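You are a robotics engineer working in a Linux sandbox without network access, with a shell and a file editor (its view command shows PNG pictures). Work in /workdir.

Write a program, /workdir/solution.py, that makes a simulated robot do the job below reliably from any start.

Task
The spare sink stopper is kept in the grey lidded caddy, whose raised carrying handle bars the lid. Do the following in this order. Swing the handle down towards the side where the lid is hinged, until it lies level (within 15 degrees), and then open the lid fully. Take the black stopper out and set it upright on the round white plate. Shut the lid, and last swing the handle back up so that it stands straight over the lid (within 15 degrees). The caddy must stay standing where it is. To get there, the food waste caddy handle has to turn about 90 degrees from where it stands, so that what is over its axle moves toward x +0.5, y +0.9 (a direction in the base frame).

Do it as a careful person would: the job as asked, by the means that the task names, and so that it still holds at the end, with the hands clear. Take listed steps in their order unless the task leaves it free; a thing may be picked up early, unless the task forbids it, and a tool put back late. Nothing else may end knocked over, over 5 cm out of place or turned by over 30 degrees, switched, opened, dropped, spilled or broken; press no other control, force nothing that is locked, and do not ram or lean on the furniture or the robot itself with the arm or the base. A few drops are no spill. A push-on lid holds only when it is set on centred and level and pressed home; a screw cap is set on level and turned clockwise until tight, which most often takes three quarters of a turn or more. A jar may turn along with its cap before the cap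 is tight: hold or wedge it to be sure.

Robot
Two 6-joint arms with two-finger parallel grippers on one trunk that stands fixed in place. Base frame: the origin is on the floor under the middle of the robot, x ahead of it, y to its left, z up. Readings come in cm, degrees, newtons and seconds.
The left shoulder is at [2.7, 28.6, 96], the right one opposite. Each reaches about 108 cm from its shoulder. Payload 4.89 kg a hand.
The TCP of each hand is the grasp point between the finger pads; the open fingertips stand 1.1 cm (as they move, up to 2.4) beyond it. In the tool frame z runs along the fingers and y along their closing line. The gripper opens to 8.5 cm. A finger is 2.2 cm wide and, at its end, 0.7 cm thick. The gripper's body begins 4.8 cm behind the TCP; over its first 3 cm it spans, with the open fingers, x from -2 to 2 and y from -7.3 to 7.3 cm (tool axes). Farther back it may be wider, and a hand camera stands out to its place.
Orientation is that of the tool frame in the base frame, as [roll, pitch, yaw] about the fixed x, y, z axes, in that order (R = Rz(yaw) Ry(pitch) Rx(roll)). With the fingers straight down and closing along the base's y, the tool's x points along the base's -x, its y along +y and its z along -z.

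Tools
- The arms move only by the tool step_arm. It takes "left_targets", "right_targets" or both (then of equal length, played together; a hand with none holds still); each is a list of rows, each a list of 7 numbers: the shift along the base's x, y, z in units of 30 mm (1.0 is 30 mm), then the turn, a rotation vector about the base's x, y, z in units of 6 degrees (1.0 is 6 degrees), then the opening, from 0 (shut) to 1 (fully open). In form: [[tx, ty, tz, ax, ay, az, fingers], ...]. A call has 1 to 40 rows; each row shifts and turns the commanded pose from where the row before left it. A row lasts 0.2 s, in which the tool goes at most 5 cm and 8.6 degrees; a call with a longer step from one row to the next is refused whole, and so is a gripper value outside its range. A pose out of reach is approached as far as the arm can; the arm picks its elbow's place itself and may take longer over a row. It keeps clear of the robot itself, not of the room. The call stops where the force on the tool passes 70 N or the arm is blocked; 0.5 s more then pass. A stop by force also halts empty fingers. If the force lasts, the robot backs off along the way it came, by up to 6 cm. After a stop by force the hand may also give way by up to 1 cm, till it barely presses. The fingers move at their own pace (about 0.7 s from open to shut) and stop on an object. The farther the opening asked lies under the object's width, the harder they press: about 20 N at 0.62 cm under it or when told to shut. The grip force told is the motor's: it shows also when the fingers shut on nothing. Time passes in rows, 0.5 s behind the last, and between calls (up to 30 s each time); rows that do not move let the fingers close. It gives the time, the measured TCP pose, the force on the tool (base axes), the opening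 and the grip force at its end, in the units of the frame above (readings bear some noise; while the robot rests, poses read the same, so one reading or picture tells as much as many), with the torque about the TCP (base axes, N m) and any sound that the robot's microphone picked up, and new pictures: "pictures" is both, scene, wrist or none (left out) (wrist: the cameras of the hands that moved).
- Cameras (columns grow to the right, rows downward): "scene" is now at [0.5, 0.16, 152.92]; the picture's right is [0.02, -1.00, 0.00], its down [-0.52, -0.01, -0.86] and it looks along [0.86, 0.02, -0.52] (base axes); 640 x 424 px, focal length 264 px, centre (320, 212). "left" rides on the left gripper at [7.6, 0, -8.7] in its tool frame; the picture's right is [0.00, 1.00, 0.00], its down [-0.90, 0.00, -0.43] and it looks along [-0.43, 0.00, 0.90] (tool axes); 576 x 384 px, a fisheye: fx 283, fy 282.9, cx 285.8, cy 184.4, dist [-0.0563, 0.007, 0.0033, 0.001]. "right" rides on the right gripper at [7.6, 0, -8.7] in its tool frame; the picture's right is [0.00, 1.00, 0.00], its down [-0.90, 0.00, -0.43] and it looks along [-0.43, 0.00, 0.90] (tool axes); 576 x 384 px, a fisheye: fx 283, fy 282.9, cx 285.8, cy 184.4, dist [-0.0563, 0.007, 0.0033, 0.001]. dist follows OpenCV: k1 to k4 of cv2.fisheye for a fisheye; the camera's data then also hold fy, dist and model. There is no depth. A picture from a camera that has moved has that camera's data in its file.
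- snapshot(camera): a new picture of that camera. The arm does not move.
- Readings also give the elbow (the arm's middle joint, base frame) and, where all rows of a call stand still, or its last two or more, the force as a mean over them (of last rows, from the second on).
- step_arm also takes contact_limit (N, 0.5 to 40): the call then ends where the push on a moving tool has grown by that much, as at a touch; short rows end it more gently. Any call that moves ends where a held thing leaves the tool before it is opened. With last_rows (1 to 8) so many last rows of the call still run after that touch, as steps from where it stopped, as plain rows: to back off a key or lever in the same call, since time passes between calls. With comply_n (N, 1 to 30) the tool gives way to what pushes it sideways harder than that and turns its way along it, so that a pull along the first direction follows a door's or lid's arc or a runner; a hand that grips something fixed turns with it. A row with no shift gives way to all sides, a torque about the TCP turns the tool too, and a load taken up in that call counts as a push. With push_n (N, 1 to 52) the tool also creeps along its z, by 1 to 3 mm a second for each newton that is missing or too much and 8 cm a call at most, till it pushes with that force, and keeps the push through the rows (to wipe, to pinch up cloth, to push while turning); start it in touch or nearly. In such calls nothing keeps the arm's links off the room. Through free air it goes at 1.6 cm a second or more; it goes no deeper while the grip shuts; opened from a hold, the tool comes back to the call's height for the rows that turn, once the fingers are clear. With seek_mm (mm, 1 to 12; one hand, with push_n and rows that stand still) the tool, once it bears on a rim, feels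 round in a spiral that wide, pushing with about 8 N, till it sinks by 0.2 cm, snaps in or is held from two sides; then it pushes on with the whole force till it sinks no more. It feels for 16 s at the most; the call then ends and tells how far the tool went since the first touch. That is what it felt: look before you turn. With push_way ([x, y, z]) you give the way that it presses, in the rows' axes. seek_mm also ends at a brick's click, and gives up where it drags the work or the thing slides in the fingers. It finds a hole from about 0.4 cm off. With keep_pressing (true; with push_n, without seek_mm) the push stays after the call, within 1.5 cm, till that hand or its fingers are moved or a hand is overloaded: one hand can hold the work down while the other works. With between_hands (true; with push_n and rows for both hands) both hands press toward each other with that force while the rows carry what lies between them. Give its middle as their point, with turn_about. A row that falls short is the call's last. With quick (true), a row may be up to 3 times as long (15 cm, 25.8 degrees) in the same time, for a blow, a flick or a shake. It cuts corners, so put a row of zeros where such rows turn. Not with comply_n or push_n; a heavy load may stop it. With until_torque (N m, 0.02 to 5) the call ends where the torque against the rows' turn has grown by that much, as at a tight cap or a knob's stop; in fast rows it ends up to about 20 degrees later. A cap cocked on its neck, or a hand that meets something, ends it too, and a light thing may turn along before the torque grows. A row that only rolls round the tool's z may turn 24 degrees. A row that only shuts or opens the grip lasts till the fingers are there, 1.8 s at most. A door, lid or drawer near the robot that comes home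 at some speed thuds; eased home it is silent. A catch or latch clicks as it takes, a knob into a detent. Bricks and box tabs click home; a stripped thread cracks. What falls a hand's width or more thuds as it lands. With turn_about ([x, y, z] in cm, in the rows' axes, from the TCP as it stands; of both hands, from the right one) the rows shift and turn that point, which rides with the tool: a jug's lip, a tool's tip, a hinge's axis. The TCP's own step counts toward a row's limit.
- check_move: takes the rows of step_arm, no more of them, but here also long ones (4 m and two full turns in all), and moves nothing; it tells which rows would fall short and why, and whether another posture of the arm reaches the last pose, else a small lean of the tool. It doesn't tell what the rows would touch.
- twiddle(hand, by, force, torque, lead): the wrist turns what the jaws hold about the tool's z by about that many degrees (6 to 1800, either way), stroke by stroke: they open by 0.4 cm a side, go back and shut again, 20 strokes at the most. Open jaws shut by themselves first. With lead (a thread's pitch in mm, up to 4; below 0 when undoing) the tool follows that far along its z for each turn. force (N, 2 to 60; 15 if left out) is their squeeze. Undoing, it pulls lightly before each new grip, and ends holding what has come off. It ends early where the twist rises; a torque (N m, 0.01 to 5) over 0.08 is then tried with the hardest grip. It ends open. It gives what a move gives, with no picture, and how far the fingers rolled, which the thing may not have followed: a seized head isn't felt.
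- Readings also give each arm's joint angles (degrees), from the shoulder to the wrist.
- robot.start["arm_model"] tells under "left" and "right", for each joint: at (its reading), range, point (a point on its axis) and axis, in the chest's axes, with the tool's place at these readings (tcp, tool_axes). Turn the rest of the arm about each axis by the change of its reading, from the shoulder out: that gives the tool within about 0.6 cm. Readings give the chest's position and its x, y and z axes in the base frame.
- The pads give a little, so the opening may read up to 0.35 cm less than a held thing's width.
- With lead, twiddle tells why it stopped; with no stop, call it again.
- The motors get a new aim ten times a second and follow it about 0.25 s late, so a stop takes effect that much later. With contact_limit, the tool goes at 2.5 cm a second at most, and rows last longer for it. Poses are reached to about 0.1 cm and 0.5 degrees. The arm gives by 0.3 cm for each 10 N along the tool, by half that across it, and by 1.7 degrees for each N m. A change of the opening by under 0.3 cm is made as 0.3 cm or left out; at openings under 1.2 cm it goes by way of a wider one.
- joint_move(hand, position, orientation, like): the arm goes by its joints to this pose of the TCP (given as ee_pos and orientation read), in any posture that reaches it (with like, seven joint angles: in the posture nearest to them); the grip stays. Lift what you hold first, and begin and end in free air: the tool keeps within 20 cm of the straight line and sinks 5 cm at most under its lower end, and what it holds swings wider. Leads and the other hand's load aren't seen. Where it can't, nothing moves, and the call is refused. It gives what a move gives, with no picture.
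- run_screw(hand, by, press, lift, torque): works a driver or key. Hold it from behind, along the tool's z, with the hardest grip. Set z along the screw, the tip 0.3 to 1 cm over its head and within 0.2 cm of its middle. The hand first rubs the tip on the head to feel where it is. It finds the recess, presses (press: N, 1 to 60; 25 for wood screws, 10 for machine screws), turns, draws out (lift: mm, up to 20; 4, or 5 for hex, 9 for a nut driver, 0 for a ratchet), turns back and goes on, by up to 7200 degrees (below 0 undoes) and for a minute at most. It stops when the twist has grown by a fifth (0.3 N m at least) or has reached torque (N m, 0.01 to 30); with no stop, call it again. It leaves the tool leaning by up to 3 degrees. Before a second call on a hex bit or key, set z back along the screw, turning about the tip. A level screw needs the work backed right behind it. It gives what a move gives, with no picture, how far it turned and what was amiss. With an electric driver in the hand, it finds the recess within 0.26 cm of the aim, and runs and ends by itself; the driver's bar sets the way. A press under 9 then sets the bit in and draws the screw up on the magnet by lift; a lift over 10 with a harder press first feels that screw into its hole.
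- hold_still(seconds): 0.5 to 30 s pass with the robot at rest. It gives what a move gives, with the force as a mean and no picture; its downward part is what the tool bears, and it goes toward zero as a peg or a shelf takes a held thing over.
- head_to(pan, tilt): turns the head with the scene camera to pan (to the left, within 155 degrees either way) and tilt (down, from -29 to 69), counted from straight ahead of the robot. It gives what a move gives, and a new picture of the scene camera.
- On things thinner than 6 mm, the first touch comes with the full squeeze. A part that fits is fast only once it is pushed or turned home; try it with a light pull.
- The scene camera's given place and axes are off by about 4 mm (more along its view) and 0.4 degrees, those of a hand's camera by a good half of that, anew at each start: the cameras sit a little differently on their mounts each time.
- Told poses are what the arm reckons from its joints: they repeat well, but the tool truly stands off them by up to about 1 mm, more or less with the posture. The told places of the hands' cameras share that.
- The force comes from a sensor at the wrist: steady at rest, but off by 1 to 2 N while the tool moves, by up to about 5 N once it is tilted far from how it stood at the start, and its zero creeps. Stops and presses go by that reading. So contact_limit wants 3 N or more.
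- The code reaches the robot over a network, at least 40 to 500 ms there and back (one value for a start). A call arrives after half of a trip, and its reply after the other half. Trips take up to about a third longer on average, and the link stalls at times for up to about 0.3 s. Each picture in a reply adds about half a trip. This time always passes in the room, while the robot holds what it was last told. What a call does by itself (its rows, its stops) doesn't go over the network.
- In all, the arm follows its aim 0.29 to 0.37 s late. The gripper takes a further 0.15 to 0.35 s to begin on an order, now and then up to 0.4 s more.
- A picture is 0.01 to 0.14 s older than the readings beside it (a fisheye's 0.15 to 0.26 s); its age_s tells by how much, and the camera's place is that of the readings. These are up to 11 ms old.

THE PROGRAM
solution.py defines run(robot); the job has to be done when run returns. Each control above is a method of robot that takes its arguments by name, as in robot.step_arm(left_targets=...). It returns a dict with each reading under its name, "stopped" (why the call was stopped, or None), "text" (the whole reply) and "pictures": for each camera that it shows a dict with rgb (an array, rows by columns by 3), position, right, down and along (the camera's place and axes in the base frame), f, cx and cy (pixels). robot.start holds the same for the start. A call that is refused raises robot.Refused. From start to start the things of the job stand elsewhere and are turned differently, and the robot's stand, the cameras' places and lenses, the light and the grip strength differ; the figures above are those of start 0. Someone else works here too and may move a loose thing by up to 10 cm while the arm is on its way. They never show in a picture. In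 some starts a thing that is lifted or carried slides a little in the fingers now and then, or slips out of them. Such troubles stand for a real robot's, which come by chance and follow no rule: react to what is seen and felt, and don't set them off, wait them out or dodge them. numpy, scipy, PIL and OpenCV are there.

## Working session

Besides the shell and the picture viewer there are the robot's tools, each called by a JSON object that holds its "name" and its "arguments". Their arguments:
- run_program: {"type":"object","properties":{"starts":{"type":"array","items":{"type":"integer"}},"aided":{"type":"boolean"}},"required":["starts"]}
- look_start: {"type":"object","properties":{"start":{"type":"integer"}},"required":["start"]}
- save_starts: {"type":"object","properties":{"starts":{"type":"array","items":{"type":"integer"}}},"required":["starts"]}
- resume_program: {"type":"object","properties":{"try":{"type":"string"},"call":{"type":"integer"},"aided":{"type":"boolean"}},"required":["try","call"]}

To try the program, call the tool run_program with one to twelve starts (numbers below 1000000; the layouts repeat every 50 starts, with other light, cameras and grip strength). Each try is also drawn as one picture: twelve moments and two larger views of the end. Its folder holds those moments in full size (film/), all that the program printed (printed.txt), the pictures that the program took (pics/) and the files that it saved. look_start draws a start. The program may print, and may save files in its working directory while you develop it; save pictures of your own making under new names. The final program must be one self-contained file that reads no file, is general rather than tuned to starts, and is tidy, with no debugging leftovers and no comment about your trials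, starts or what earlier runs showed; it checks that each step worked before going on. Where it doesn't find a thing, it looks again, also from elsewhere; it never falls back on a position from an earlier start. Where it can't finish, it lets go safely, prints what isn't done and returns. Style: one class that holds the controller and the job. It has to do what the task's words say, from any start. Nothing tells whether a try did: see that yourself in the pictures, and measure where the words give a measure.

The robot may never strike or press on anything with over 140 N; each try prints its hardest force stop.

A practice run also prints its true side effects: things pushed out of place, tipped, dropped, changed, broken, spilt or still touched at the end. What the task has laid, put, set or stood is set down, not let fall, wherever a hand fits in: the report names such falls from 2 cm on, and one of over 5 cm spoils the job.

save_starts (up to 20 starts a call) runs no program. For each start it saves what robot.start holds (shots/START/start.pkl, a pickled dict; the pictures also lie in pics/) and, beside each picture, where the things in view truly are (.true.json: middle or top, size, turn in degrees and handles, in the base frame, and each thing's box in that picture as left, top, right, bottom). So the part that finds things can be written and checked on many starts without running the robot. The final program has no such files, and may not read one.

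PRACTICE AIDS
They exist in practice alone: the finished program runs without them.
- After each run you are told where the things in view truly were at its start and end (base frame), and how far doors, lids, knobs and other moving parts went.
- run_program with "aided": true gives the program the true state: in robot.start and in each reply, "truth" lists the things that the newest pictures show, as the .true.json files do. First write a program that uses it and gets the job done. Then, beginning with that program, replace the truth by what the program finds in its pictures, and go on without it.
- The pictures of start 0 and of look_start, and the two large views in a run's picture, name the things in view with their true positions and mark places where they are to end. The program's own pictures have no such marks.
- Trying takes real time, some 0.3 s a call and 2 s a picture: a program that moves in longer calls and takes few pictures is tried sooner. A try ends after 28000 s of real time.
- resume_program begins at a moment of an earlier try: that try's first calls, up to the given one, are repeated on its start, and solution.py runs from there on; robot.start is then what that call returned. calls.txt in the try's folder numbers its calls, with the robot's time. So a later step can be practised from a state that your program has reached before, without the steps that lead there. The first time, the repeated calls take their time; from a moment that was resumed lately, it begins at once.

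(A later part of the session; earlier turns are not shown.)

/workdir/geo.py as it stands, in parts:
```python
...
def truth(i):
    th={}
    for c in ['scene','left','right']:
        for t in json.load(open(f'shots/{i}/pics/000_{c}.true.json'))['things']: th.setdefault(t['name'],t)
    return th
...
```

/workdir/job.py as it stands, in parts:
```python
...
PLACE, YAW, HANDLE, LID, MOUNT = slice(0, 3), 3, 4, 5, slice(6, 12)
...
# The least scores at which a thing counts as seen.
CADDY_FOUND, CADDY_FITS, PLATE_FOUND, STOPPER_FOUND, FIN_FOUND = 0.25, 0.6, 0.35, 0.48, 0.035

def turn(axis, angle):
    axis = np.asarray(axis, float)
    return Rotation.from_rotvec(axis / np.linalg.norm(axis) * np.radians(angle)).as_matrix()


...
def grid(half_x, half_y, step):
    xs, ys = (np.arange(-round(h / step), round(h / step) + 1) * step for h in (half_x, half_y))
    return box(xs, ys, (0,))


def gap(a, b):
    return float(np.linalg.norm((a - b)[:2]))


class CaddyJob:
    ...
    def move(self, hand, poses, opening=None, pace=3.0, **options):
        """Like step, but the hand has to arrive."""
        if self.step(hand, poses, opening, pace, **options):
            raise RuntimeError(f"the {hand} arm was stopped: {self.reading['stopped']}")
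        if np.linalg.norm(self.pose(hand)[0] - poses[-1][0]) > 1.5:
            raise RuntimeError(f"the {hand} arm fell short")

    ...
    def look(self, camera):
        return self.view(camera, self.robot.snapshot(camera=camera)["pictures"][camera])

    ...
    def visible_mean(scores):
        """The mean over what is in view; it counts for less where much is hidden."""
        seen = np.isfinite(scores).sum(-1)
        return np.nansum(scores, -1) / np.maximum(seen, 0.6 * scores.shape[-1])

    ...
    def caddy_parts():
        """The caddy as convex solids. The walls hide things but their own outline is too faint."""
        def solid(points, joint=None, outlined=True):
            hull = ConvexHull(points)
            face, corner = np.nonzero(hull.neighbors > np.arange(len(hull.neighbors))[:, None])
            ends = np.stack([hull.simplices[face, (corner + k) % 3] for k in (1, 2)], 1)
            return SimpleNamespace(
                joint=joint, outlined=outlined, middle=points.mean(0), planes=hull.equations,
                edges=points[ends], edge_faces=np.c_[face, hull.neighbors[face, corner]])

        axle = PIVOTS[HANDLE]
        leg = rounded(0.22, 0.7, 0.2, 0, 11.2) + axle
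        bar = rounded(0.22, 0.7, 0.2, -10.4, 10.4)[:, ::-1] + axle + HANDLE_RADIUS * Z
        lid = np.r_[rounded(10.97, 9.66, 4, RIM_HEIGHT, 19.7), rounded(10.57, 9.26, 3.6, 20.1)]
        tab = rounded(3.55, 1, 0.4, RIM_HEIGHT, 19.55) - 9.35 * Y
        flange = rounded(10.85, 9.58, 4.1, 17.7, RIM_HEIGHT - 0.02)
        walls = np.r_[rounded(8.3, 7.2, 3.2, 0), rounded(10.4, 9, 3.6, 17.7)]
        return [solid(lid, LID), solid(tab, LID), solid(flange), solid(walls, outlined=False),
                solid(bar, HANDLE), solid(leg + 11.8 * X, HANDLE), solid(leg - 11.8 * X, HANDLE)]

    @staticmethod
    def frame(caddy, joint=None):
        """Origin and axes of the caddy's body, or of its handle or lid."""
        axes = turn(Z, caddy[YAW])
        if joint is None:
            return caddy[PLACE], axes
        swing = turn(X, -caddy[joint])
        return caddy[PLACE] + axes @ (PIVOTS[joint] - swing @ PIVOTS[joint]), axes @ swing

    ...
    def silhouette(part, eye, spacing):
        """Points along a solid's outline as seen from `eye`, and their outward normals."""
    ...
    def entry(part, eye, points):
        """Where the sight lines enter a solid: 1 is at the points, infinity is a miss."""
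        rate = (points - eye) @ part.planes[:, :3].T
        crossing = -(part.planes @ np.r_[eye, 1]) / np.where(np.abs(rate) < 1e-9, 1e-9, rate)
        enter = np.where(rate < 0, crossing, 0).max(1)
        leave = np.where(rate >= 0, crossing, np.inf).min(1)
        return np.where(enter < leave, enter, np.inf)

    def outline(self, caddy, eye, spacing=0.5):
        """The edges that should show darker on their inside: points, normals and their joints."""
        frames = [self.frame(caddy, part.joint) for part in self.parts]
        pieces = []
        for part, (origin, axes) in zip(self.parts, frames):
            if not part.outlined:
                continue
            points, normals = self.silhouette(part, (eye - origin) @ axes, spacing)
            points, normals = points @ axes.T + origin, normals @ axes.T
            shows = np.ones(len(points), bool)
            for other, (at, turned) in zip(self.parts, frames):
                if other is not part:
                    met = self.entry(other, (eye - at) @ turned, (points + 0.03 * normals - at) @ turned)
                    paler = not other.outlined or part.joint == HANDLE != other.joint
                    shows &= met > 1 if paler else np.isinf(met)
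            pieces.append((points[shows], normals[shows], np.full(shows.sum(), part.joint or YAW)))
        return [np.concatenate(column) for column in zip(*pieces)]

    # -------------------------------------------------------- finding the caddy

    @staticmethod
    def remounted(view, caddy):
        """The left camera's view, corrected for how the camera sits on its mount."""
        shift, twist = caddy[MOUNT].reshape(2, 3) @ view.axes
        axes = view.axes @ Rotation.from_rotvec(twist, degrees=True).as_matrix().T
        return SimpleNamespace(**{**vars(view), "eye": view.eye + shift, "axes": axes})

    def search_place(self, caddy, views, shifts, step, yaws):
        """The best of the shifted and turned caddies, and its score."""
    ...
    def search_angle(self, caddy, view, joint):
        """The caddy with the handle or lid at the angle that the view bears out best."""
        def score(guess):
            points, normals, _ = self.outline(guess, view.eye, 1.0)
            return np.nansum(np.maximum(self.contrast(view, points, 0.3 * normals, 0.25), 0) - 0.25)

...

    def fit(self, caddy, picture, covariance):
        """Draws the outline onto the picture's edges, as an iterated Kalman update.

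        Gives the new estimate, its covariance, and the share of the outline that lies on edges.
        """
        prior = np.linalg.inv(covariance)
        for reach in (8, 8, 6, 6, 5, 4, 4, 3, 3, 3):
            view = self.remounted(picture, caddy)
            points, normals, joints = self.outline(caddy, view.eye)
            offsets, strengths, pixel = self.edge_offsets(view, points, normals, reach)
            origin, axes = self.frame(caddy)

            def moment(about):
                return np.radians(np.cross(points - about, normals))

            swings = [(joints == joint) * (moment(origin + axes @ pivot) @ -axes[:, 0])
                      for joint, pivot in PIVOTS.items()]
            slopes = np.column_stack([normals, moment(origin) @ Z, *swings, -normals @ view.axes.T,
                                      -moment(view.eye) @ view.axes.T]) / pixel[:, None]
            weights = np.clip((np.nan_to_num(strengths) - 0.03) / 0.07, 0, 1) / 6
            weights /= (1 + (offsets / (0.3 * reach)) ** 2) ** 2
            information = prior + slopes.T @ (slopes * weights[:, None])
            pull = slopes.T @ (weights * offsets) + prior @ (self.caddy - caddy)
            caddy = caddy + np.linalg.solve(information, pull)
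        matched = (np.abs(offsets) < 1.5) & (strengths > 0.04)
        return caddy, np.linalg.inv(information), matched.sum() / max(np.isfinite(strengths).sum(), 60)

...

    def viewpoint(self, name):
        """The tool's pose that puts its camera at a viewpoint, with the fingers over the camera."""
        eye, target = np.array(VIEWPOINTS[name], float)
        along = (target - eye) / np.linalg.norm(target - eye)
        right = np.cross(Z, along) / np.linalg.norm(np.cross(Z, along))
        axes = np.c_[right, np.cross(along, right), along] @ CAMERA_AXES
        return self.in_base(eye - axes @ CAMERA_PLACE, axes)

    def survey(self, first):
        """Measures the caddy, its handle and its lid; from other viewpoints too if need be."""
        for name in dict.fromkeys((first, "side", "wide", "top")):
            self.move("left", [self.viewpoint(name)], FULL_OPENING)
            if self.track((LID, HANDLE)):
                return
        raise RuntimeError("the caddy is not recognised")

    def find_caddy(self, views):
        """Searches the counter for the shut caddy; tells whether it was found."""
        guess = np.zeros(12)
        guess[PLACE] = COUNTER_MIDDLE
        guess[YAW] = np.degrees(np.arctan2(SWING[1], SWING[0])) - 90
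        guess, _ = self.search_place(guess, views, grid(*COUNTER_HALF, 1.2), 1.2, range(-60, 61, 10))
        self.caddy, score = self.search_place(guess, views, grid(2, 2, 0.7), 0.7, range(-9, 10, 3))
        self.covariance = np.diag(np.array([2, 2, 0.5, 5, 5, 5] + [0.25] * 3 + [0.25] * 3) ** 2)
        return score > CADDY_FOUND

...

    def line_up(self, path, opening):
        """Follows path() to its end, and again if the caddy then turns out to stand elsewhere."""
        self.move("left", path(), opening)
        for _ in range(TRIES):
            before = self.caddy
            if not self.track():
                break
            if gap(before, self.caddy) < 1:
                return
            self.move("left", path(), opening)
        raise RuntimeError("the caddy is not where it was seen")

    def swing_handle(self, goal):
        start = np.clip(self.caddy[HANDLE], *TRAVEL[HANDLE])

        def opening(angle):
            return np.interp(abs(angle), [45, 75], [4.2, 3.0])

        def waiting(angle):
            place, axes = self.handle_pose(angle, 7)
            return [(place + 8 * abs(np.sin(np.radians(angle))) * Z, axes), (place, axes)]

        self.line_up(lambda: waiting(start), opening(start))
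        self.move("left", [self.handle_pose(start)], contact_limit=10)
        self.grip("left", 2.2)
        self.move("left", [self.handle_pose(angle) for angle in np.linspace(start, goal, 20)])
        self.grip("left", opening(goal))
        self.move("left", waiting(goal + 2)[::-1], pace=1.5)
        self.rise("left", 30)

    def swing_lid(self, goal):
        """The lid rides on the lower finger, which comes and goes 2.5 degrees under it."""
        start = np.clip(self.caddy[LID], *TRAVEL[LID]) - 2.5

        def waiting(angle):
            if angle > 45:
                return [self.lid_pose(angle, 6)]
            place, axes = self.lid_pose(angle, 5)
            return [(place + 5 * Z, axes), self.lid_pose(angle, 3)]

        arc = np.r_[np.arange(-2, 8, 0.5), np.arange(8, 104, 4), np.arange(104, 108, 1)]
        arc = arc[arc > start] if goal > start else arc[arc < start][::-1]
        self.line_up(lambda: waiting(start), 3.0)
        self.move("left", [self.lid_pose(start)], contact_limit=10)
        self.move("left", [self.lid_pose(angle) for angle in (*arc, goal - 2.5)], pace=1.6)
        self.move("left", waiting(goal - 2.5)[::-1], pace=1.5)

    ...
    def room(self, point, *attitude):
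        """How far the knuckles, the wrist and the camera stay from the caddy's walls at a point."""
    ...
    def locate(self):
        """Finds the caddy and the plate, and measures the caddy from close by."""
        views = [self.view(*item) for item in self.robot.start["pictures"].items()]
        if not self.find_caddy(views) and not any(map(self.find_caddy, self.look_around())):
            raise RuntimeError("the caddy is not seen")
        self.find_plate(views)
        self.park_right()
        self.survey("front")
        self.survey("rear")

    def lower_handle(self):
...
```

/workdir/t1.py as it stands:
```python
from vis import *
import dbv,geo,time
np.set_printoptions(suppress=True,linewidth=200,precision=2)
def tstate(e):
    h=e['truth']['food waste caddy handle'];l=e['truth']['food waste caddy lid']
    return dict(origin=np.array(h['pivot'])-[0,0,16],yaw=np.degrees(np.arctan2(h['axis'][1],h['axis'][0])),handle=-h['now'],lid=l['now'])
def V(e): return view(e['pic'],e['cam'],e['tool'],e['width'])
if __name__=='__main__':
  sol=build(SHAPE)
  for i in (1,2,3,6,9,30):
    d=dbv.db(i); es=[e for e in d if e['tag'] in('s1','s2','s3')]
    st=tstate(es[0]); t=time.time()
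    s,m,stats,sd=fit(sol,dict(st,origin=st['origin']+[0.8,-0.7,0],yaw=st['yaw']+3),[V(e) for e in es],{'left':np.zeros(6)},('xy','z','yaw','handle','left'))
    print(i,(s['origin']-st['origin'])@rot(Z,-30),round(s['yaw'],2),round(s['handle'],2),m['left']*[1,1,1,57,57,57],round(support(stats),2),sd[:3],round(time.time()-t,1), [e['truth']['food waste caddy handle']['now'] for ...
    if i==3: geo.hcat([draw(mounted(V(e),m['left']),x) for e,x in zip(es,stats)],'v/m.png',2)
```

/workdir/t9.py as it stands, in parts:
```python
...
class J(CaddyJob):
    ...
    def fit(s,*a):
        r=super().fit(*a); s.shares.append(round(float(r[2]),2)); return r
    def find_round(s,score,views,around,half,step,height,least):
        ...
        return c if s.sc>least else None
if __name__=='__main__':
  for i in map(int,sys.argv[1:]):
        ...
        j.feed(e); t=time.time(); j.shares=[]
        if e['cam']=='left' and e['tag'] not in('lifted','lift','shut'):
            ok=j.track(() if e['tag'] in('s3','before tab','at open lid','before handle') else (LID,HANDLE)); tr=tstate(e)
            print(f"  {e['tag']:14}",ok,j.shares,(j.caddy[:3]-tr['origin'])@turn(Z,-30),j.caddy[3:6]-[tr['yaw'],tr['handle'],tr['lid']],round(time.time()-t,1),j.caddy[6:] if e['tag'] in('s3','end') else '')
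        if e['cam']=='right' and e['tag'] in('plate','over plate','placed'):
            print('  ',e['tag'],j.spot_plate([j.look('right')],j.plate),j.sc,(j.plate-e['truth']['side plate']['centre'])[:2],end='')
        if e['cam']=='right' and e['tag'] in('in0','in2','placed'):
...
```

View /workdir/v/m.png

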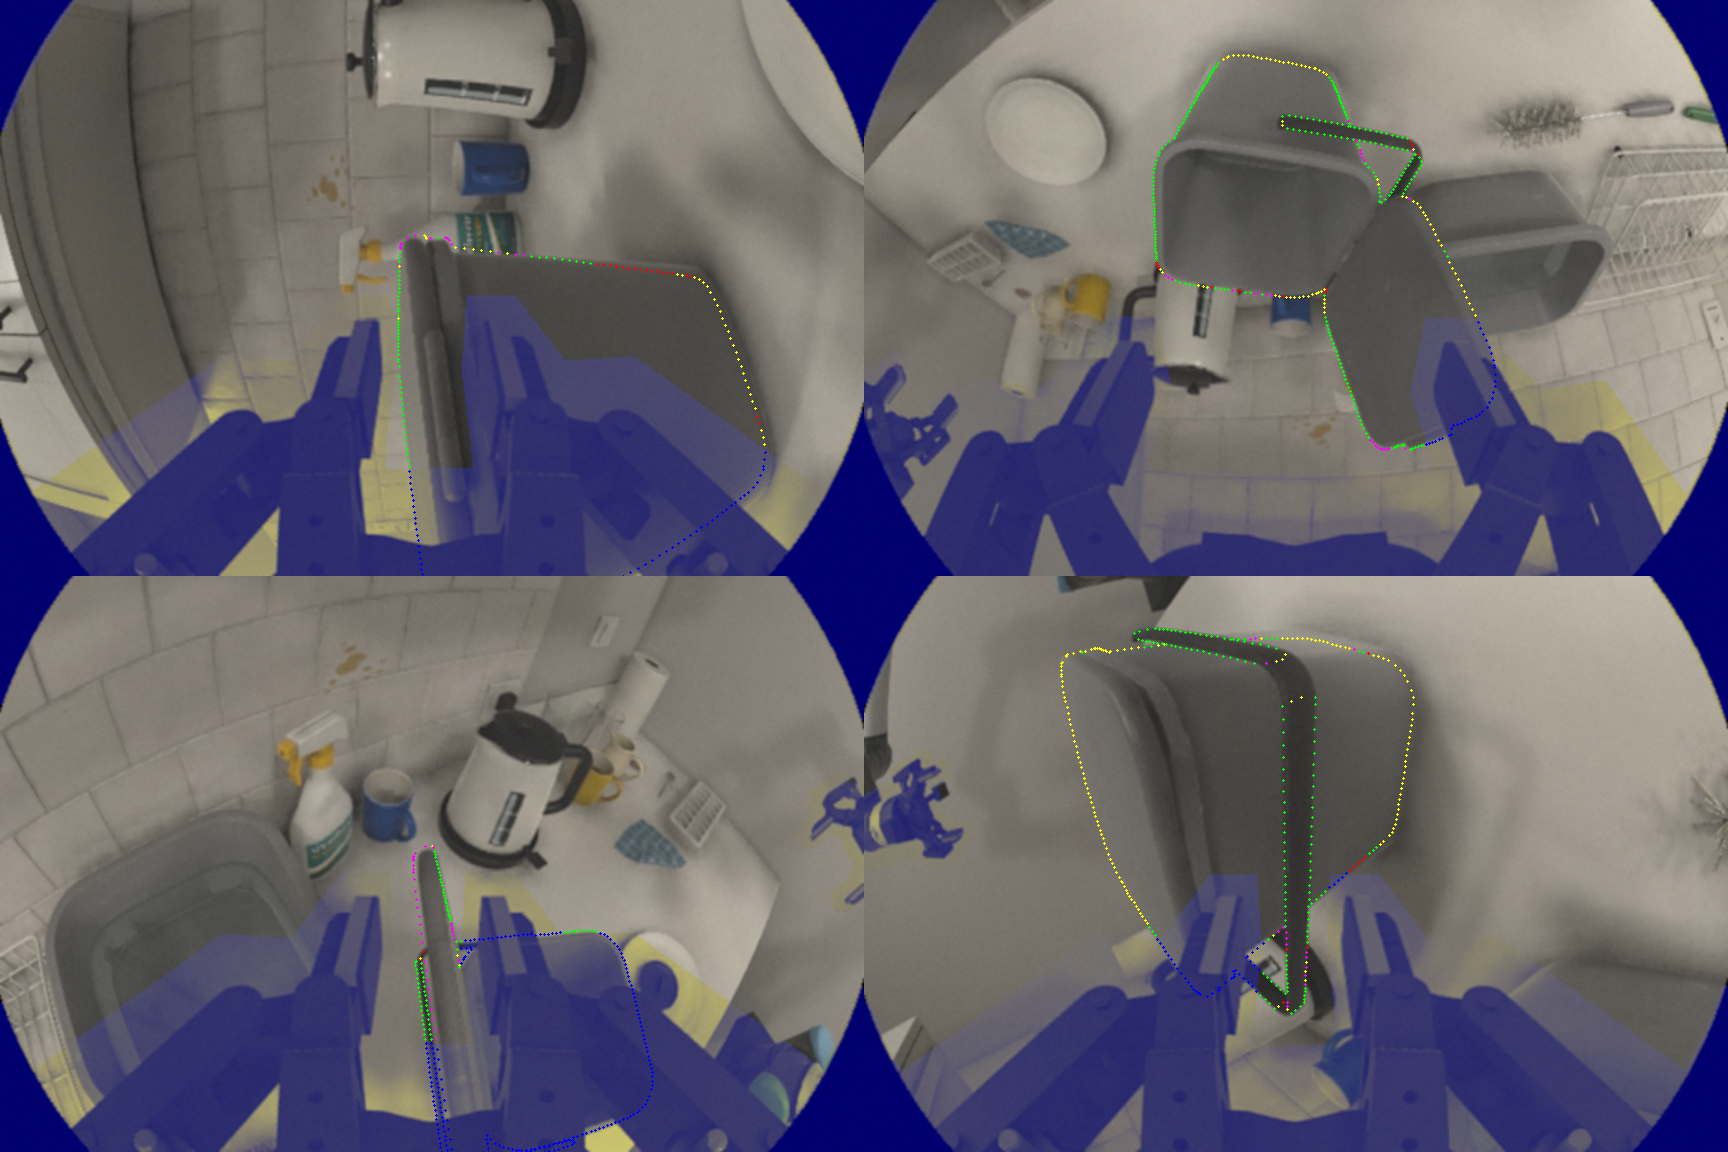

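```bash
cd /workdir && python - <<'EOF'
s=open('job.py').read()
def rep(a,b,cnt=1):
    global s
    assert s.count(a)>=1,a
    s=s.replace(a,b)
def between(a,b,new):
    global s
    i=s.index(a); k=s.index(b,i); s=s[:i]+new+s[k:]
rep('''"""The caddy as convex solids. The walls hide things but their own outline is too faint."""
        def solid(points, joint=None, outlined=True):''','''"""The caddy as convex solids, the walls last."""
        def solid(points, joint=None):''')
rep("joint=joint, outlined=outlined, middle","joint=joint, middle")
rep('''solid(flange), solid(walls, outlined=False),
                solid(bar, HANDLE), solid(leg + 11.8 * X, HANDLE), solid(leg - 11.8 * X, HANDLE)]''','''solid(bar, HANDLE), solid(leg + 11.8 * X, HANDLE),
                solid(leg - 11.8 * X, HANDLE), solid(flange), solid(walls)]''')
between("    def outline(self","    # -------------------------------------------------------- finding the caddy",'''    def outline(self, caddy, eye, spacing=0.5):
        """The edges that should show darker on their inside: points, normals and their joints.

        Seen steeply from above the walls shine as pale as the counter, and their foot is always
        lost in its shadow.
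        """
        frames = [self.frame(caddy, part.joint) for part in self.parts]
        pale = self.parts[-1] if gap(eye, caddy) < 0.65 * (eye[2] - caddy[2]) else None
        pieces = []
        for part, (origin, axes) in zip(self.parts, frames):
            if part is pale:
                continue
            points, normals = self.silhouette(part, (eye - origin) @ axes, spacing)
            shows = points[:, 2] > 2
            points, normals = points @ axes.T + origin, normals @ axes.T
            for other, (at, turned) in zip(self.parts, frames):
                if other is not part:
                    met = self.entry(other, (eye - at) @ turned, (points + 0.03 * normals - at) @ turned)
                    stands_out = other is pale or part.joint == HANDLE != other.joint
                    shows &= met > 1 if stands_out else np.isinf(met)
            pieces.append((points[shows], normals[shows], np.full(shows.sum(), part.joint or YAW)))
        return [np.concatenate(column) for column in zip(*pieces)]

''')
rep("return float(np.linalg.norm((a - b)[:2]))","return float(np.linalg.norm(a[:2] - b[:2]))")
between("    def fit(self","        for reach in",'''    def fit(self, caddy, picture):
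        """Draws a guess of the caddy onto the picture's edges, as an iterated Kalman update."""
        drift = np.array([0.04, 0.04, 0.02, 0.1, 20, 20] + [0] * 6)
        if gap(caddy, self.caddy) > 1.5:
            drift[[0, 1, YAW]] = 5, 5, 15
        prior = np.linalg.inv(self.covariance + np.diag(drift ** 2))
''')
between("        matched = (np.abs","    def viewpoint(",'''        matched = np.sum((np.abs(offsets) < 1.5) & (strengths > 0.04))
        return SimpleNamespace(caddy=caddy, covariance=np.linalg.inv(information),
                               share=matched / max(np.isfinite(strengths).sum(), 100))

    def track(self):
        """Updates the estimate from the left camera; tells whether the caddy was recognised."""
        picture = self.look("left")
        view = self.remounted(picture, self.caddy)
        for half, step, yaws in ((2.4, 0.4, range(-6, 7, 2)), (12, 0.8, range(-24, 25, 4))):
            guess, _ = self.search_place(self.caddy, [view], grid(half, half, step), step, yaws)
            best = self.fit(guess, picture)
            for joint in (LID, HANDLE):
                other = self.fit(self.search_angle(best.caddy, view, joint), picture)
                best = max(best, other, key=lambda fit: fit.share)
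            if best.share > CADDY_FITS:
                self.caddy, self.covariance = best.caddy, best.covariance
                return True
        return False

    def expect(self, joint, angle):
        """Notes that a joint is being swung, which may also nudge the caddy."""
        self.caddy[joint] = angle
        self.covariance[[0, 1, YAW], [0, 1, YAW]] += 1, 1, 9

    def check_unmoved(self):
        """A last look from afar, with the left hand about to touch the caddy."""
        views = [self.look("scene"), self.look("right")]
        _, here = self.search_place(self.caddy, views, grid(1.2, 1.2, 0.6), 0.8, (0,))
        moved, there = self.search_place(self.caddy, views, grid(12, 12, 0.8), 0.8, range(-12, 13, 6))
        if there > max(here + 0.05, CADDY_FOUND) and gap(moved, self.caddy) > 1.5:
            self.caddy = moved
            self.covariance[[0, 1, YAW], [0, 1, YAW]] += 4, 4, 25
            raise RuntimeError("the caddy has been moved")

''')
rep("if self.track((LID, HANDLE)):","if self.track():")
rep("[2, 2, 0.5, 5, 5, 5] + [0.25] * 3 + [0.25] * 3","[2, 2, 0.3, 5, 5, 5] + [0.25] * 6")
rep("0.25, 0.6, 0.35, 0.48, 0.035","0.25, 0.55, 0.3, 0.48, 0.035")
between("    def line_up(","    def swing_handle","")
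rep('''        self.line_up(lambda: waiting(start), opening(start))
''','''        self.move("left", waiting(start), opening(start))
        self.check_unmoved()
        self.expect(HANDLE, goal)
''')
rep('''        self.line_up(lambda: waiting(start), 3.0)
''','''        self.move("left", waiting(start), 3.0)
        self.check_unmoved()
        self.expect(LID, goal)
''')
rep('''        self.survey("front")
        self.survey("rear")
''','''        for name in ("front", "rear", "side"):
            self.survey(name)
''')
open('job.py','w').write(s)
s=open('t9.py').read()
rep("s.shares.append(round(float(r[2]),2))","s.shares.append(round(float(r.share),2))")
rep("not in('lifted','lift','shut')","not in('lifted','lift','shut','before tab','at open lid','before handle')")
rep("ok=j.track(() if e['tag'] in('s3','before tab','at open lid','before handle') else (LID,HANDLE)); tr=tstate(e)","""tr=tstate(e)
            for jn,k in ((HANDLE,'handle'),(LID,'lid')):
                if abs(j.caddy[jn]-tr[k])>30: j.expect(jn,j.caddy[jn] if WRONG else round(tr[k]/90)*(90 if jn==HANDLE else 108))
            ok=j.track()""")
rep("if __name__","import os; WRONG=os.environ.get('WRONG')\nif __name__")
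rep("        if e['cam']=='right' and e['tag'] in('plate'","        continue\n        if e['cam']=='right' and e['tag'] in('plate'")
open('t9.py','w').write(s)
EOF
(python t9.py 1 2 3 6 9 30 > o1.txt &  WRONG=1 python t9.py 1 2 3 6 9 30 > o2.txt; wait); cat o1.txt; grep -E "open|side_down|end" o2.txt
```

```text
1 True [ 62.4   10.3   91.5  -29.05   0.     0.  ] True 0.75 [ 58.4 -18.   93.4] 9.7
  s1             True [0.94, 0.94, 0.94] [-0.08  0.3  -0.22] [ 0.   -0.57 -0.06] 2.0 
  s2             True [0.91, 0.91, 0.91] [-0.05  0.15 -0.23] [-0.06  0.39 -0.29] 1.9 
  s3             True [0.87, 0.87, 0.87] [-0.06  0.15 -0.23] [ 0.05  0.22 -0.11] 2.0 [-0.11  0.02 -0.21 -0.08  0.    0.04]
  side_down      True [0.81, 0.81, 0.81] [-0.08  0.13 -0.22] [ 0.12 -0.89  0.32] 2.0 
  top_down       True [0.85, 0.85, 0.86] [-0.09  0.1  -0.18] [-0.01  0.07  0.09] 1.9 
  open           True [0.66, 0.66, 0.66] [-0.05  0.18 -0.19] [-0.04  0.26  0.49] 1.9 
  open           True [0.73, 0.72, 0.72] [ 0.02  0.17 -0.2 ] [0.03 0.06 0.9 ] 1.9 
  side_down      True [0.78, 0.78, 0.78] [-0.08  0.14 -0.2 ] [ 0.03 -0.71  0.07] 1.6 
  end            True [0.89, 0.89, 0.89] [-0.03  0.05 -0.2 ] [-0.06  0.12 -0.12] 1.8 [-0.1   0.03 -0.24 -0.15 -0.04  0.07]
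2 True [ 57.1    9.6   91.5  -29.05   0.     0.  ] True 0.7 [ 43.6 -34.   93.4] 8.5
  s1             True [0.94, 0.95, 0.95] [ 0.24  0.19 -0.03] [-0.14 -0.53  0.09] 2.0 
  s2             True [0.9, 0.89, 0.89] [-0.04 -0.09 -0.04] [-0.13  0.35 -0.06] 2.0 
  s3             True [0.88, 0.88, 0.88] [-0.07 -0.07 -0.02] [-0.07  0.3  -0.08] 2.0 [ 0.06 -0.22 -0.26  0.1   0.09  0.02]
  side_down      True [0.82, 0.82, 0.82] [-0.11 -0.16 -0.02] [ 0.05 -0.36  0.2 ] 1.7 
  top_down       True [0.82, 0.82, 0.83] [-0.11 -0.13 -0.04] [0.07 0.08 0.49] 1.5 
  open           True [0.69, 0.7, 0.69] [-0.15 -0.08 -0.05] [0.25 0.55 0.95] 2.1 
  open           True [0.73, 0.73, 0.73] [-0.08 -0.1  -0.07] [ 0.1  -0.02  0.76] 2.4 
  side_down      True [0.83, 0.83, 0.83] [-0.12 -0.05 -0.07] [ 0.19 -0.56  0.06] 1.7 
  end            True [0.9, 0.9, 0.9] [-0.09 -0.16 -0.08] [-0.28  0.27 -0.03] 1.7 [ 0.05 -0.27 -0.26  0.04  0.1   0.03]
3 True [ 67.2    4.8   91.5  -29.05   0.     0.  ] True 0.65 [ 50.6 -39.   93.4] 10.6
  s1             True [0.93, 0.93, 0.93] [ 0.22 -0.23  0.  ] [-0.22 -0.62  0.05] 1.9 
  s2             True [0.89, 0.89, 0.89] [ 0.15 -0.01 -0.02] [-0.28  0.12 -0.16] 1.5 
  s3             True [0.88, 0.88, 0.88] [ 0.11 -0.    0.02] [-0.27  0.05 -0.04] 1.5 [0.14 0.14 0.09 0.03 0.09 0.01]
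  side_down      True [0.82, 0.82, 0.82] [ 0.01 -0.02  0.02] [-0.08 -0.83  0.16] 1.7 
  top_down       True [0.85, 0.85, 0.85] [-0.02 -0.01  0.  ] [-0.15  0.53  0.08] 1.9 
  open           True [0.77, 0.77, 0.77] [ 0.04  0.07 -0.02] [-0.12  0.32  0.84] 2.4 
  open           True [0.76, 0.76, 0.76] [ 0.1   0.05 -0.03] [-0.11  0.07  0.7 ] 2.2 
  side_down      True [0.82, 0.82, 0.82] [ 0.02  0.06 -0.03] [ 0.   -0.84  0.23] 1.8 
  end            True [0.9, 0.9, 0.9] [ 0.09 -0.04 -0.03] [-0.22  0.01 -0.06] 1.9 [ 0.14  0.11  0.08 -0.01  0.08 -0.04]
6 True [ 56.2   15.6   91.5  -26.05   0.     0.  ] True 0.78 [ 40.  -30.8  93.4] 9.5
  s1             True [0.91, 0.91, 0.91] [0.19 0.17 0.13] [-0.39 -0.2   0.35] 1.9 
  s2             True [0.9, 0.89, 0.89] [0.15 0.17 0.14] [-0.28  0.01 -0.34] 2.0 
  s3             True [0.87, 0.87, 0.87] [0.16 0.15 0.13] [-0.28 -0.17  0.24] 2.2 [ 0.09 -0.06  0.08  0.12 -0.04 -0.04]
  side_down      True [0.82, 0.82, 0.82] [0.11 0.22 0.13] [ 0.25 -1.28  0.  ] 2.1 
  top_down       True [0.85, 0.85, 0.85] [0.13 0.22 0.13] [0.12 0.13 0.33] 1.9 
  open           True [0.8, 0.8, 0.8] [0.16 0.19 0.13] [ 0.46 -0.49  0.14] 2.4 
  open           True [0.8, 0.8, 0.8] [0.1  0.18 0.13] [ 0.48 -0.72  0.21] 2.3 
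  side_down      True [0.8, 0.81, 0.81] [0.07 0.15 0.13] [ 0.38 -1.22  0.66] 1.8 
  end            True [0.91, 0.91, 0.91] [0.1  0.09 0.13] [-0.26 -0.1  -0.15] 1.8 [ 0.11 -0.05  0.1   0.15 -0.08 -0.13]
9 True [ 60.5   15.1   91.5  -29.05   0.     0.  ] True 0.58 [ 64.6 -14.4  93.4] 8.1
  s1             True [0.95, 0.95, 0.95] [-0.32 -0.48 -0.15] [-0.44 -0.61 -0.03] 1.7 
  s2             True [0.89, 0.89, 0.89] [-0.   -0.04 -0.12] [-0.42  0.33 -0.17] 1.9 
  s3             True [0.87, 0.87, 0.87] [-0.03 -0.08 -0.13] [-0.48  0.13 -0.12] 2.1 [-0.04  0.42  0.23 -0.19 -0.01  0.07]
  side_down      True [0.82, 0.82, 0.82] [-0.04 -0.14 -0.13] [-0.25 -0.7   0.36] 2.0 
  top_down       True [0.87, 0.87, 0.87] [-0.07 -0.15 -0.11] [-0.3   0.26  0.15] 1.7 
  open           True [0.71, 0.71, 0.71] [ 0.08 -0.1  -0.13] [-0.19  0.21  0.74] 2.3 
  open           True [0.73, 0.73, 0.73] [ 0.11 -0.11 -0.14] [-0.24  0.11  0.62] 2.1 
  side_down      True [0.79, 0.79, 0.79] [-0.07 -0.06 -0.13] [-0.24 -0.61  0.33] 1.8 
  end            True [0.85, 0.85, 0.85] [-0.08 -0.12 -0.14] [-0.34  0.08  0.14] 2.0 [-0.03  0.41  0.21 -0.21 -0.04  0.04]
30 True [ 56.9    4.8   91.5  -29.05   0.     0.  ] True 0.68 [ 47.4 -24.4  93.4] 9.5
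  s1             True [0.96, 0.96, 0.96] [-0.09 -0.06  0.04] [-0.4  -0.24  0.19] 1.9 
  s2             True [0.88, 0.88, 0.88] [-0.06 -0.03  0.08] [-0.3  -0.01  0.06] 1.8 
  s3             True [0.89, 0.88, 0.89] [-0.07 -0.02  0.08] [-0.33  0.15 -0.01] 2.0 [ 0.    0.01  0.07  0.01 -0.01 -0.02]
  side_down      True [0.81, 0.81, 0.81] [-0.06 -0.1   0.08] [-0.11 -0.65  0.07] 2.1 
  top_down       True [0.85, 0.85, 0.85] [-0.08 -0.08  0.07] [-0.22  0.15  0.2 ] 2.1 
  open           True [0.72, 0.72, 0.72] [-0.09 -0.05  0.05] [-0.07  0.59  0.96] 2.4 
  open           True [0.75, 0.75, 0.75] [-0.07 -0.05  0.03] [-0.1   0.29  0.81] 2.5 
  side_down      True [0.81, 0.81, 0.81] [-0.07 -0.04  0.03] [-0.08 -0.68  0.01] 2.0 
  end            True [0.85, 0.85, 0.86] [-0.13 -0.08  0.03] [-0.16  0.1  -0.  ] 1.9 [ 0.   -0.04  0.06 -0.05 -0.02 -0.05]
  side_down      True [0.27, 0.38, 0.81] [-0.08  0.13 -0.22] [ 0.13 -1.    0.32] 2.1 
  open           True [0.55, 0.65, 0.65] [-0.04  0.19 -0.19] [0.13 0.12 0.18] 2.5 
  open           True [0.72, 0.73, 0.73] [ 0.03  0.17 -0.21] [ 0.15 -0.04  0.78] 2.5 
  side_down      True [0.4, 0.79, 0.79] [-0.09  0.14 -0.21] [ 0.01 -0.72  0.14] 2.0 
  end            True [0.43, 0.43, 0.89] [-0.03  0.05 -0.21] [-0.06  0.11 -0.1 ] 1.3 [-0.1   0.03 -0.24 -0.14 -0.04  0.08]
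  side_down      True [0.43, 0.43, 0.82] [-0.11 -0.16 -0.02] [ 0.07 -0.47  0.19] 1.9 
  open           True [0.52, 0.69, 0.69] [-0.14 -0.07 -0.06] [0.38 0.41 0.71] 2.0 
  open           True [0.73, 0.73, 0.73] [-0.08 -0.09 -0.08] [ 0.21 -0.14  0.63] 2.1 
  side_down      True [0.43, 0.83, 0.83] [-0.12 -0.05 -0.09] [ 0.18 -0.57  0.13] 1.9 
  end            True [0.44, 0.44, 0.9] [-0.09 -0.16 -0.09] [-0.28  0.26 -0.  ] 1.8 [ 0.05 -0.27 -0.26  0.04  0.1   0.04]
  side_down      True [0.44, 0.45, 0.82] [ 0.01 -0.03  0.02] [-0.06 -0.96  0.15] 1.6 
  open           True [0.61, 0.76, 0.76] [ 0.05  0.08 -0.02] [0.05 0.15 0.58] 2.3 
  open           True [0.75, 0.75, 0.75] [ 0.1   0.06 -0.04] [ 0.01 -0.04  0.56] 2.4 
  side_down      True [0.4, 0.82, 0.82] [ 0.02  0.07 -0.04] [-0.01 -0.86  0.3 ] 1.7 
  end            True [0.44, 0.44, 0.9] [ 0.09 -0.04 -0.04] [-0.23  0.02 -0.04] 2.2 [ 0.14  0.1   0.08 -0.01  0.07 -0.02]
  side_down      True [0.39, 0.43, 0.82] [0.11 0.21 0.13] [ 0.27 -1.42 -0.  ] 2.5 
  open           True [0.58, 0.81, 0.81] [0.17 0.2  0.12] [ 0.57 -0.6  -0.08] 2.9 
  open           True [0.81, 0.81, 0.81] [0.1  0.18 0.12] [ 0.56 -0.81  0.1 ] 2.5 
  side_down      True [0.39, 0.81, 0.81] [0.07 0.15 0.12] [ 0.36 -1.24  0.75] 1.9 
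  end            True [0.44, 0.44, 0.91] [0.1  0.09 0.12] [-0.27 -0.11 -0.12] 1.9 [ 0.11 -0.05  0.1   0.15 -0.08 -0.12]
  side_down      True [0.43, 0.43, 0.82] [-0.04 -0.15 -0.13] [-0.25 -0.81  0.36] 2.0 
  open           True [0.54, 0.71, 0.71] [ 0.09 -0.09 -0.14] [-0.06  0.05  0.56] 2.4 
  open           True [0.73, 0.73, 0.73] [ 0.11 -0.11 -0.14] [-0.13 -0.03  0.49] 2.2 
  side_down      True [0.37, 0.79, 0.79] [-0.07 -0.06 -0.14] [-0.26 -0.63  0.43] 1.8 
  end            True [0.39, 0.39, 0.85] [-0.08 -0.12 -0.15] [-0.35  0.07  0.17] 2.0 [-0.03  0.41  0.21 -0.21 -0.04  0.05]
  side_down      True [0.42, 0.42, 0.81] [-0.06 -0.1   0.08] [-0.11 -0.79  0.08] 1.9 
  open           True [0.56, 0.71, 0.71] [-0.08 -0.04  0.04] [0.13 0.43 0.64] 2.4 
  open           True [0.74, 0.74, 0.74] [-0.06 -0.05  0.02] [0.02 0.16 0.64] 2.6 
  side_down      True [0.39, 0.81, 0.81] [-0.07 -0.03  0.02] [-0.09 -0.69  0.08] 1.9 
  end            True [0.4, 0.4, 0.86] [-0.13 -0.08  0.02] [-0.16  0.09  0.02] 1.9 [ 0.   -0.03  0.07 -0.04 -0.02 -0.04]
```

```bash
cd /workdir && cat > dev.py <<'EOF'


np.set_printoptions(suppress=True,linewidth=200,precision=2)
class Tap:
    def __init__(s,robot,log): s.r=robot; s.log=log; s.start=robot.start; s.Refused=robot.Refused; s.truth={}; s.note(robot.start); s.n=0
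    def note(s,rep):
        t=rep.get('truth')
        if t:
            if isinstance(t,dict): t=t.get('things',t)
            for x in t: s.truth[x['name']]=x
    def __getattr__(s,name):
        f=getattr(s.r,name)
        def g(**kw):
            rep=f(**kw); s.note(rep); s.n+=1
            if name=='step_arm':
                h='left' if 'left_targets' in kw else 'right'
                snd=[l for l in rep['text'].split('\n') if 'heard' in l.lower()]
                s.log(f"#{s.n} t={rep['t']} {h} n={len(kw[h+'_targets'])} p={rep[h+'_ee_pos']} F={rep[h+'_contact_force']} w={rep[h+'_grip_width']}/{rep[h+'_finger_force']} q={[round(q) for q in rep[h+'_joint angles']]}",'STOP '+str(rep['stopped']) if rep['stopped'] else '',snd or '')
                if snd: print(f"#{s.n}",snd)
            return rep
        return g
class Dev(CaddyJob):
    def __init__(s,robot):
        s.f=open('log.txt','w'); super().__init__(Tap(robot,s.log))
    def log(s,*a): print(*a,file=s.f,flush=True)
    def fit(s,*a):
        r=super().fit(*a); s.shares.append(round(float(r.share),2)); return r
    def track(s):
        s.shares=[]; ok=super().track(); T=s.robot.truth; e=''
        if 'food waste caddy handle' in T:
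            h=T['food waste caddy handle']; e=f"err {(s.caddy[:3]+[0,0,16]-h['pivot'])@turn(Z,-30)} true {h['now']} {T['food waste caddy lid']['now']} {h['pivot']}"
        s.log('  track',ok,s.shares,s.caddy[:6],e); return ok
    def search_place(s,caddy,views,shifts,step,yaws):
        r=super().search_place(caddy,views,shifts,step,yaws)
        if len(views)>1: s.log('  place',r[0][:4],round(r[1],2))
        return r
    def find_round(s,score,views,around,half,step,height,least):
        c=super().find_round(score,views,around,half,step,height,-9)
        sc=round(float(np.mean([s.visible_mean(score(v,c[None,None])) for v in views])),2)
        t=s.robot.truth.get('side plate' if 'plate' in score.__name__ else 'sink stopper',{})
        s.log('  round',score.__name__,c,sc,t.get('centre'),t.get('yaw'),t.get('tilt'))
        return c if sc>least else None
    def spot_stopper(s,*a):
        ok=super().spot_stopper(*a); s.log('  stopper',ok,s.stopper); return ok
    def best_attitude(s,point,*a):
        r=super().best_attitude(point,*a); s.log('  attitude',r,round(s.room(point,*r),2)); return r
def run(robot):
    Dev(robot).run()
EOF
cat job.py dev.py > solution.py
```

```text
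(no output)
```

{"name": "run_program", "arguments": {"starts": [4,22], "aided": true}}

```text
start 4: the program ran to its end; ended at 187 s after 74 calls; force stops 0; side effects: none; picture: runs/008_start4/film.png
truly, at the start (base frame, cm): food waste caddy handle middle [67.0, 10.0, 116.9], turned to 0.0 degrees (shut -94.0, open 94.0); food waste caddy lid middle [67.0, 9.9, 111.0], turned to -0.0 degrees (shut 0.0, open 108.0); side plate middle [54.7, -33.3, 92.5], turned 82.0 degrees
truly, at the end (base frame, cm): food waste caddy handle middle [67.2, 10.2, 116.9], turned to -0.9 degrees (shut -94.0, open 94.0); food waste caddy lid middle [67.1, 9.9, 111.0], turned to -0.0 degrees (shut 0.0, open 108.0); sink stopper middle [54.3, -33.2, 93.1], turned -65.0 degrees; side plate middle [54.7, -33.3, 92.5], turned 82.0 degrees; food waste caddy middle [67.1, 10.0, 100.9], turned -29.0 degrees
truly, parts that move: food waste caddy handle turns from -94 (shut) to 94 (open) degrees: 0 at the start, -94 to 0 on the way, -0.9 at the end; food waste caddy lid turns from 0 (shut) to 108 (open) degrees: -0 at the start, -0 to 108 on the way, -0 at the end; spray bottle trigger turns from 0 (shut) to 20 (open) degrees: -0 at the start, -0 to -0 on the way, -0 at the end; kettle lid turns from 0 (shut) to 82 (open) degrees: -0 at the start, -0 to -0 on the way, -0 at the end; kettle switch turns from 0 (shut) to 14 (open) degrees: 0 at the start, 0 to 0 on the way, 0 at the end
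Done: swing the handle down
Done: open the lid
Done: set the stopper on the plate
Done: shut the lid
Done: swing the handle up

start 22: the program ran to its end; ended at 215 s after 74 calls; force stops 0; side effects: none; picture: runs/008_start22/film.png
truly, at the start (base frame, cm): food waste caddy handle middle [67.0, 15.0, 116.9], turned to 0.0 degrees (shut -94.0, open 94.0); food waste caddy lid middle [67.0, 14.9, 111.0], turned to -0.0 degrees (shut 0.0, open 108.0); side plate middle [71.3, -14.7, 92.5], turned 107.0 degrees
truly, at the end (base frame, cm): food waste caddy handle middle [67.0, 15.0, 116.9], turned to -0.0 degrees (shut -94.0, open 94.0); food waste caddy lid middle [66.9, 14.9, 111.0], turned to -0.0 degrees (shut 0.0, open 108.0); sink stopper middle [72.2, -15.1, 93.1], turned -65.0 degrees; side plate middle [71.3, -14.7, 92.5], turned 107.0 degrees; food waste caddy middle [67.0, 15.0, 100.9], turned -30.0 degrees
truly, parts that move: food waste caddy handle turns from -94 (shut) to 94 (open) degrees: 0 at the start, -94 to 0 on the way, -0 at the end; food waste caddy lid turns from 0 (shut) to 108 (open) degrees: -0 at the start, -0 to 108 on the way, -0 at the end; spray bottle trigger turns from 0 (shut) to 20 (open) degrees: -0 at the start, -0 to -0 on the way, -0 at the end; kettle lid turns from 0 (shut) to 82 (open) degrees: -0 at the start, -0 to -0 on the way, -0 at the end; kettle switch turns from 0 (shut) to 14 (open) degrees: 0 at the start, 0 to 0 on the way, 0 at the end
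Done: swing the handle down
Done: open the lid
Done: set the stopper on the plate
Done: shut the lid
Done: swing the handle up
```

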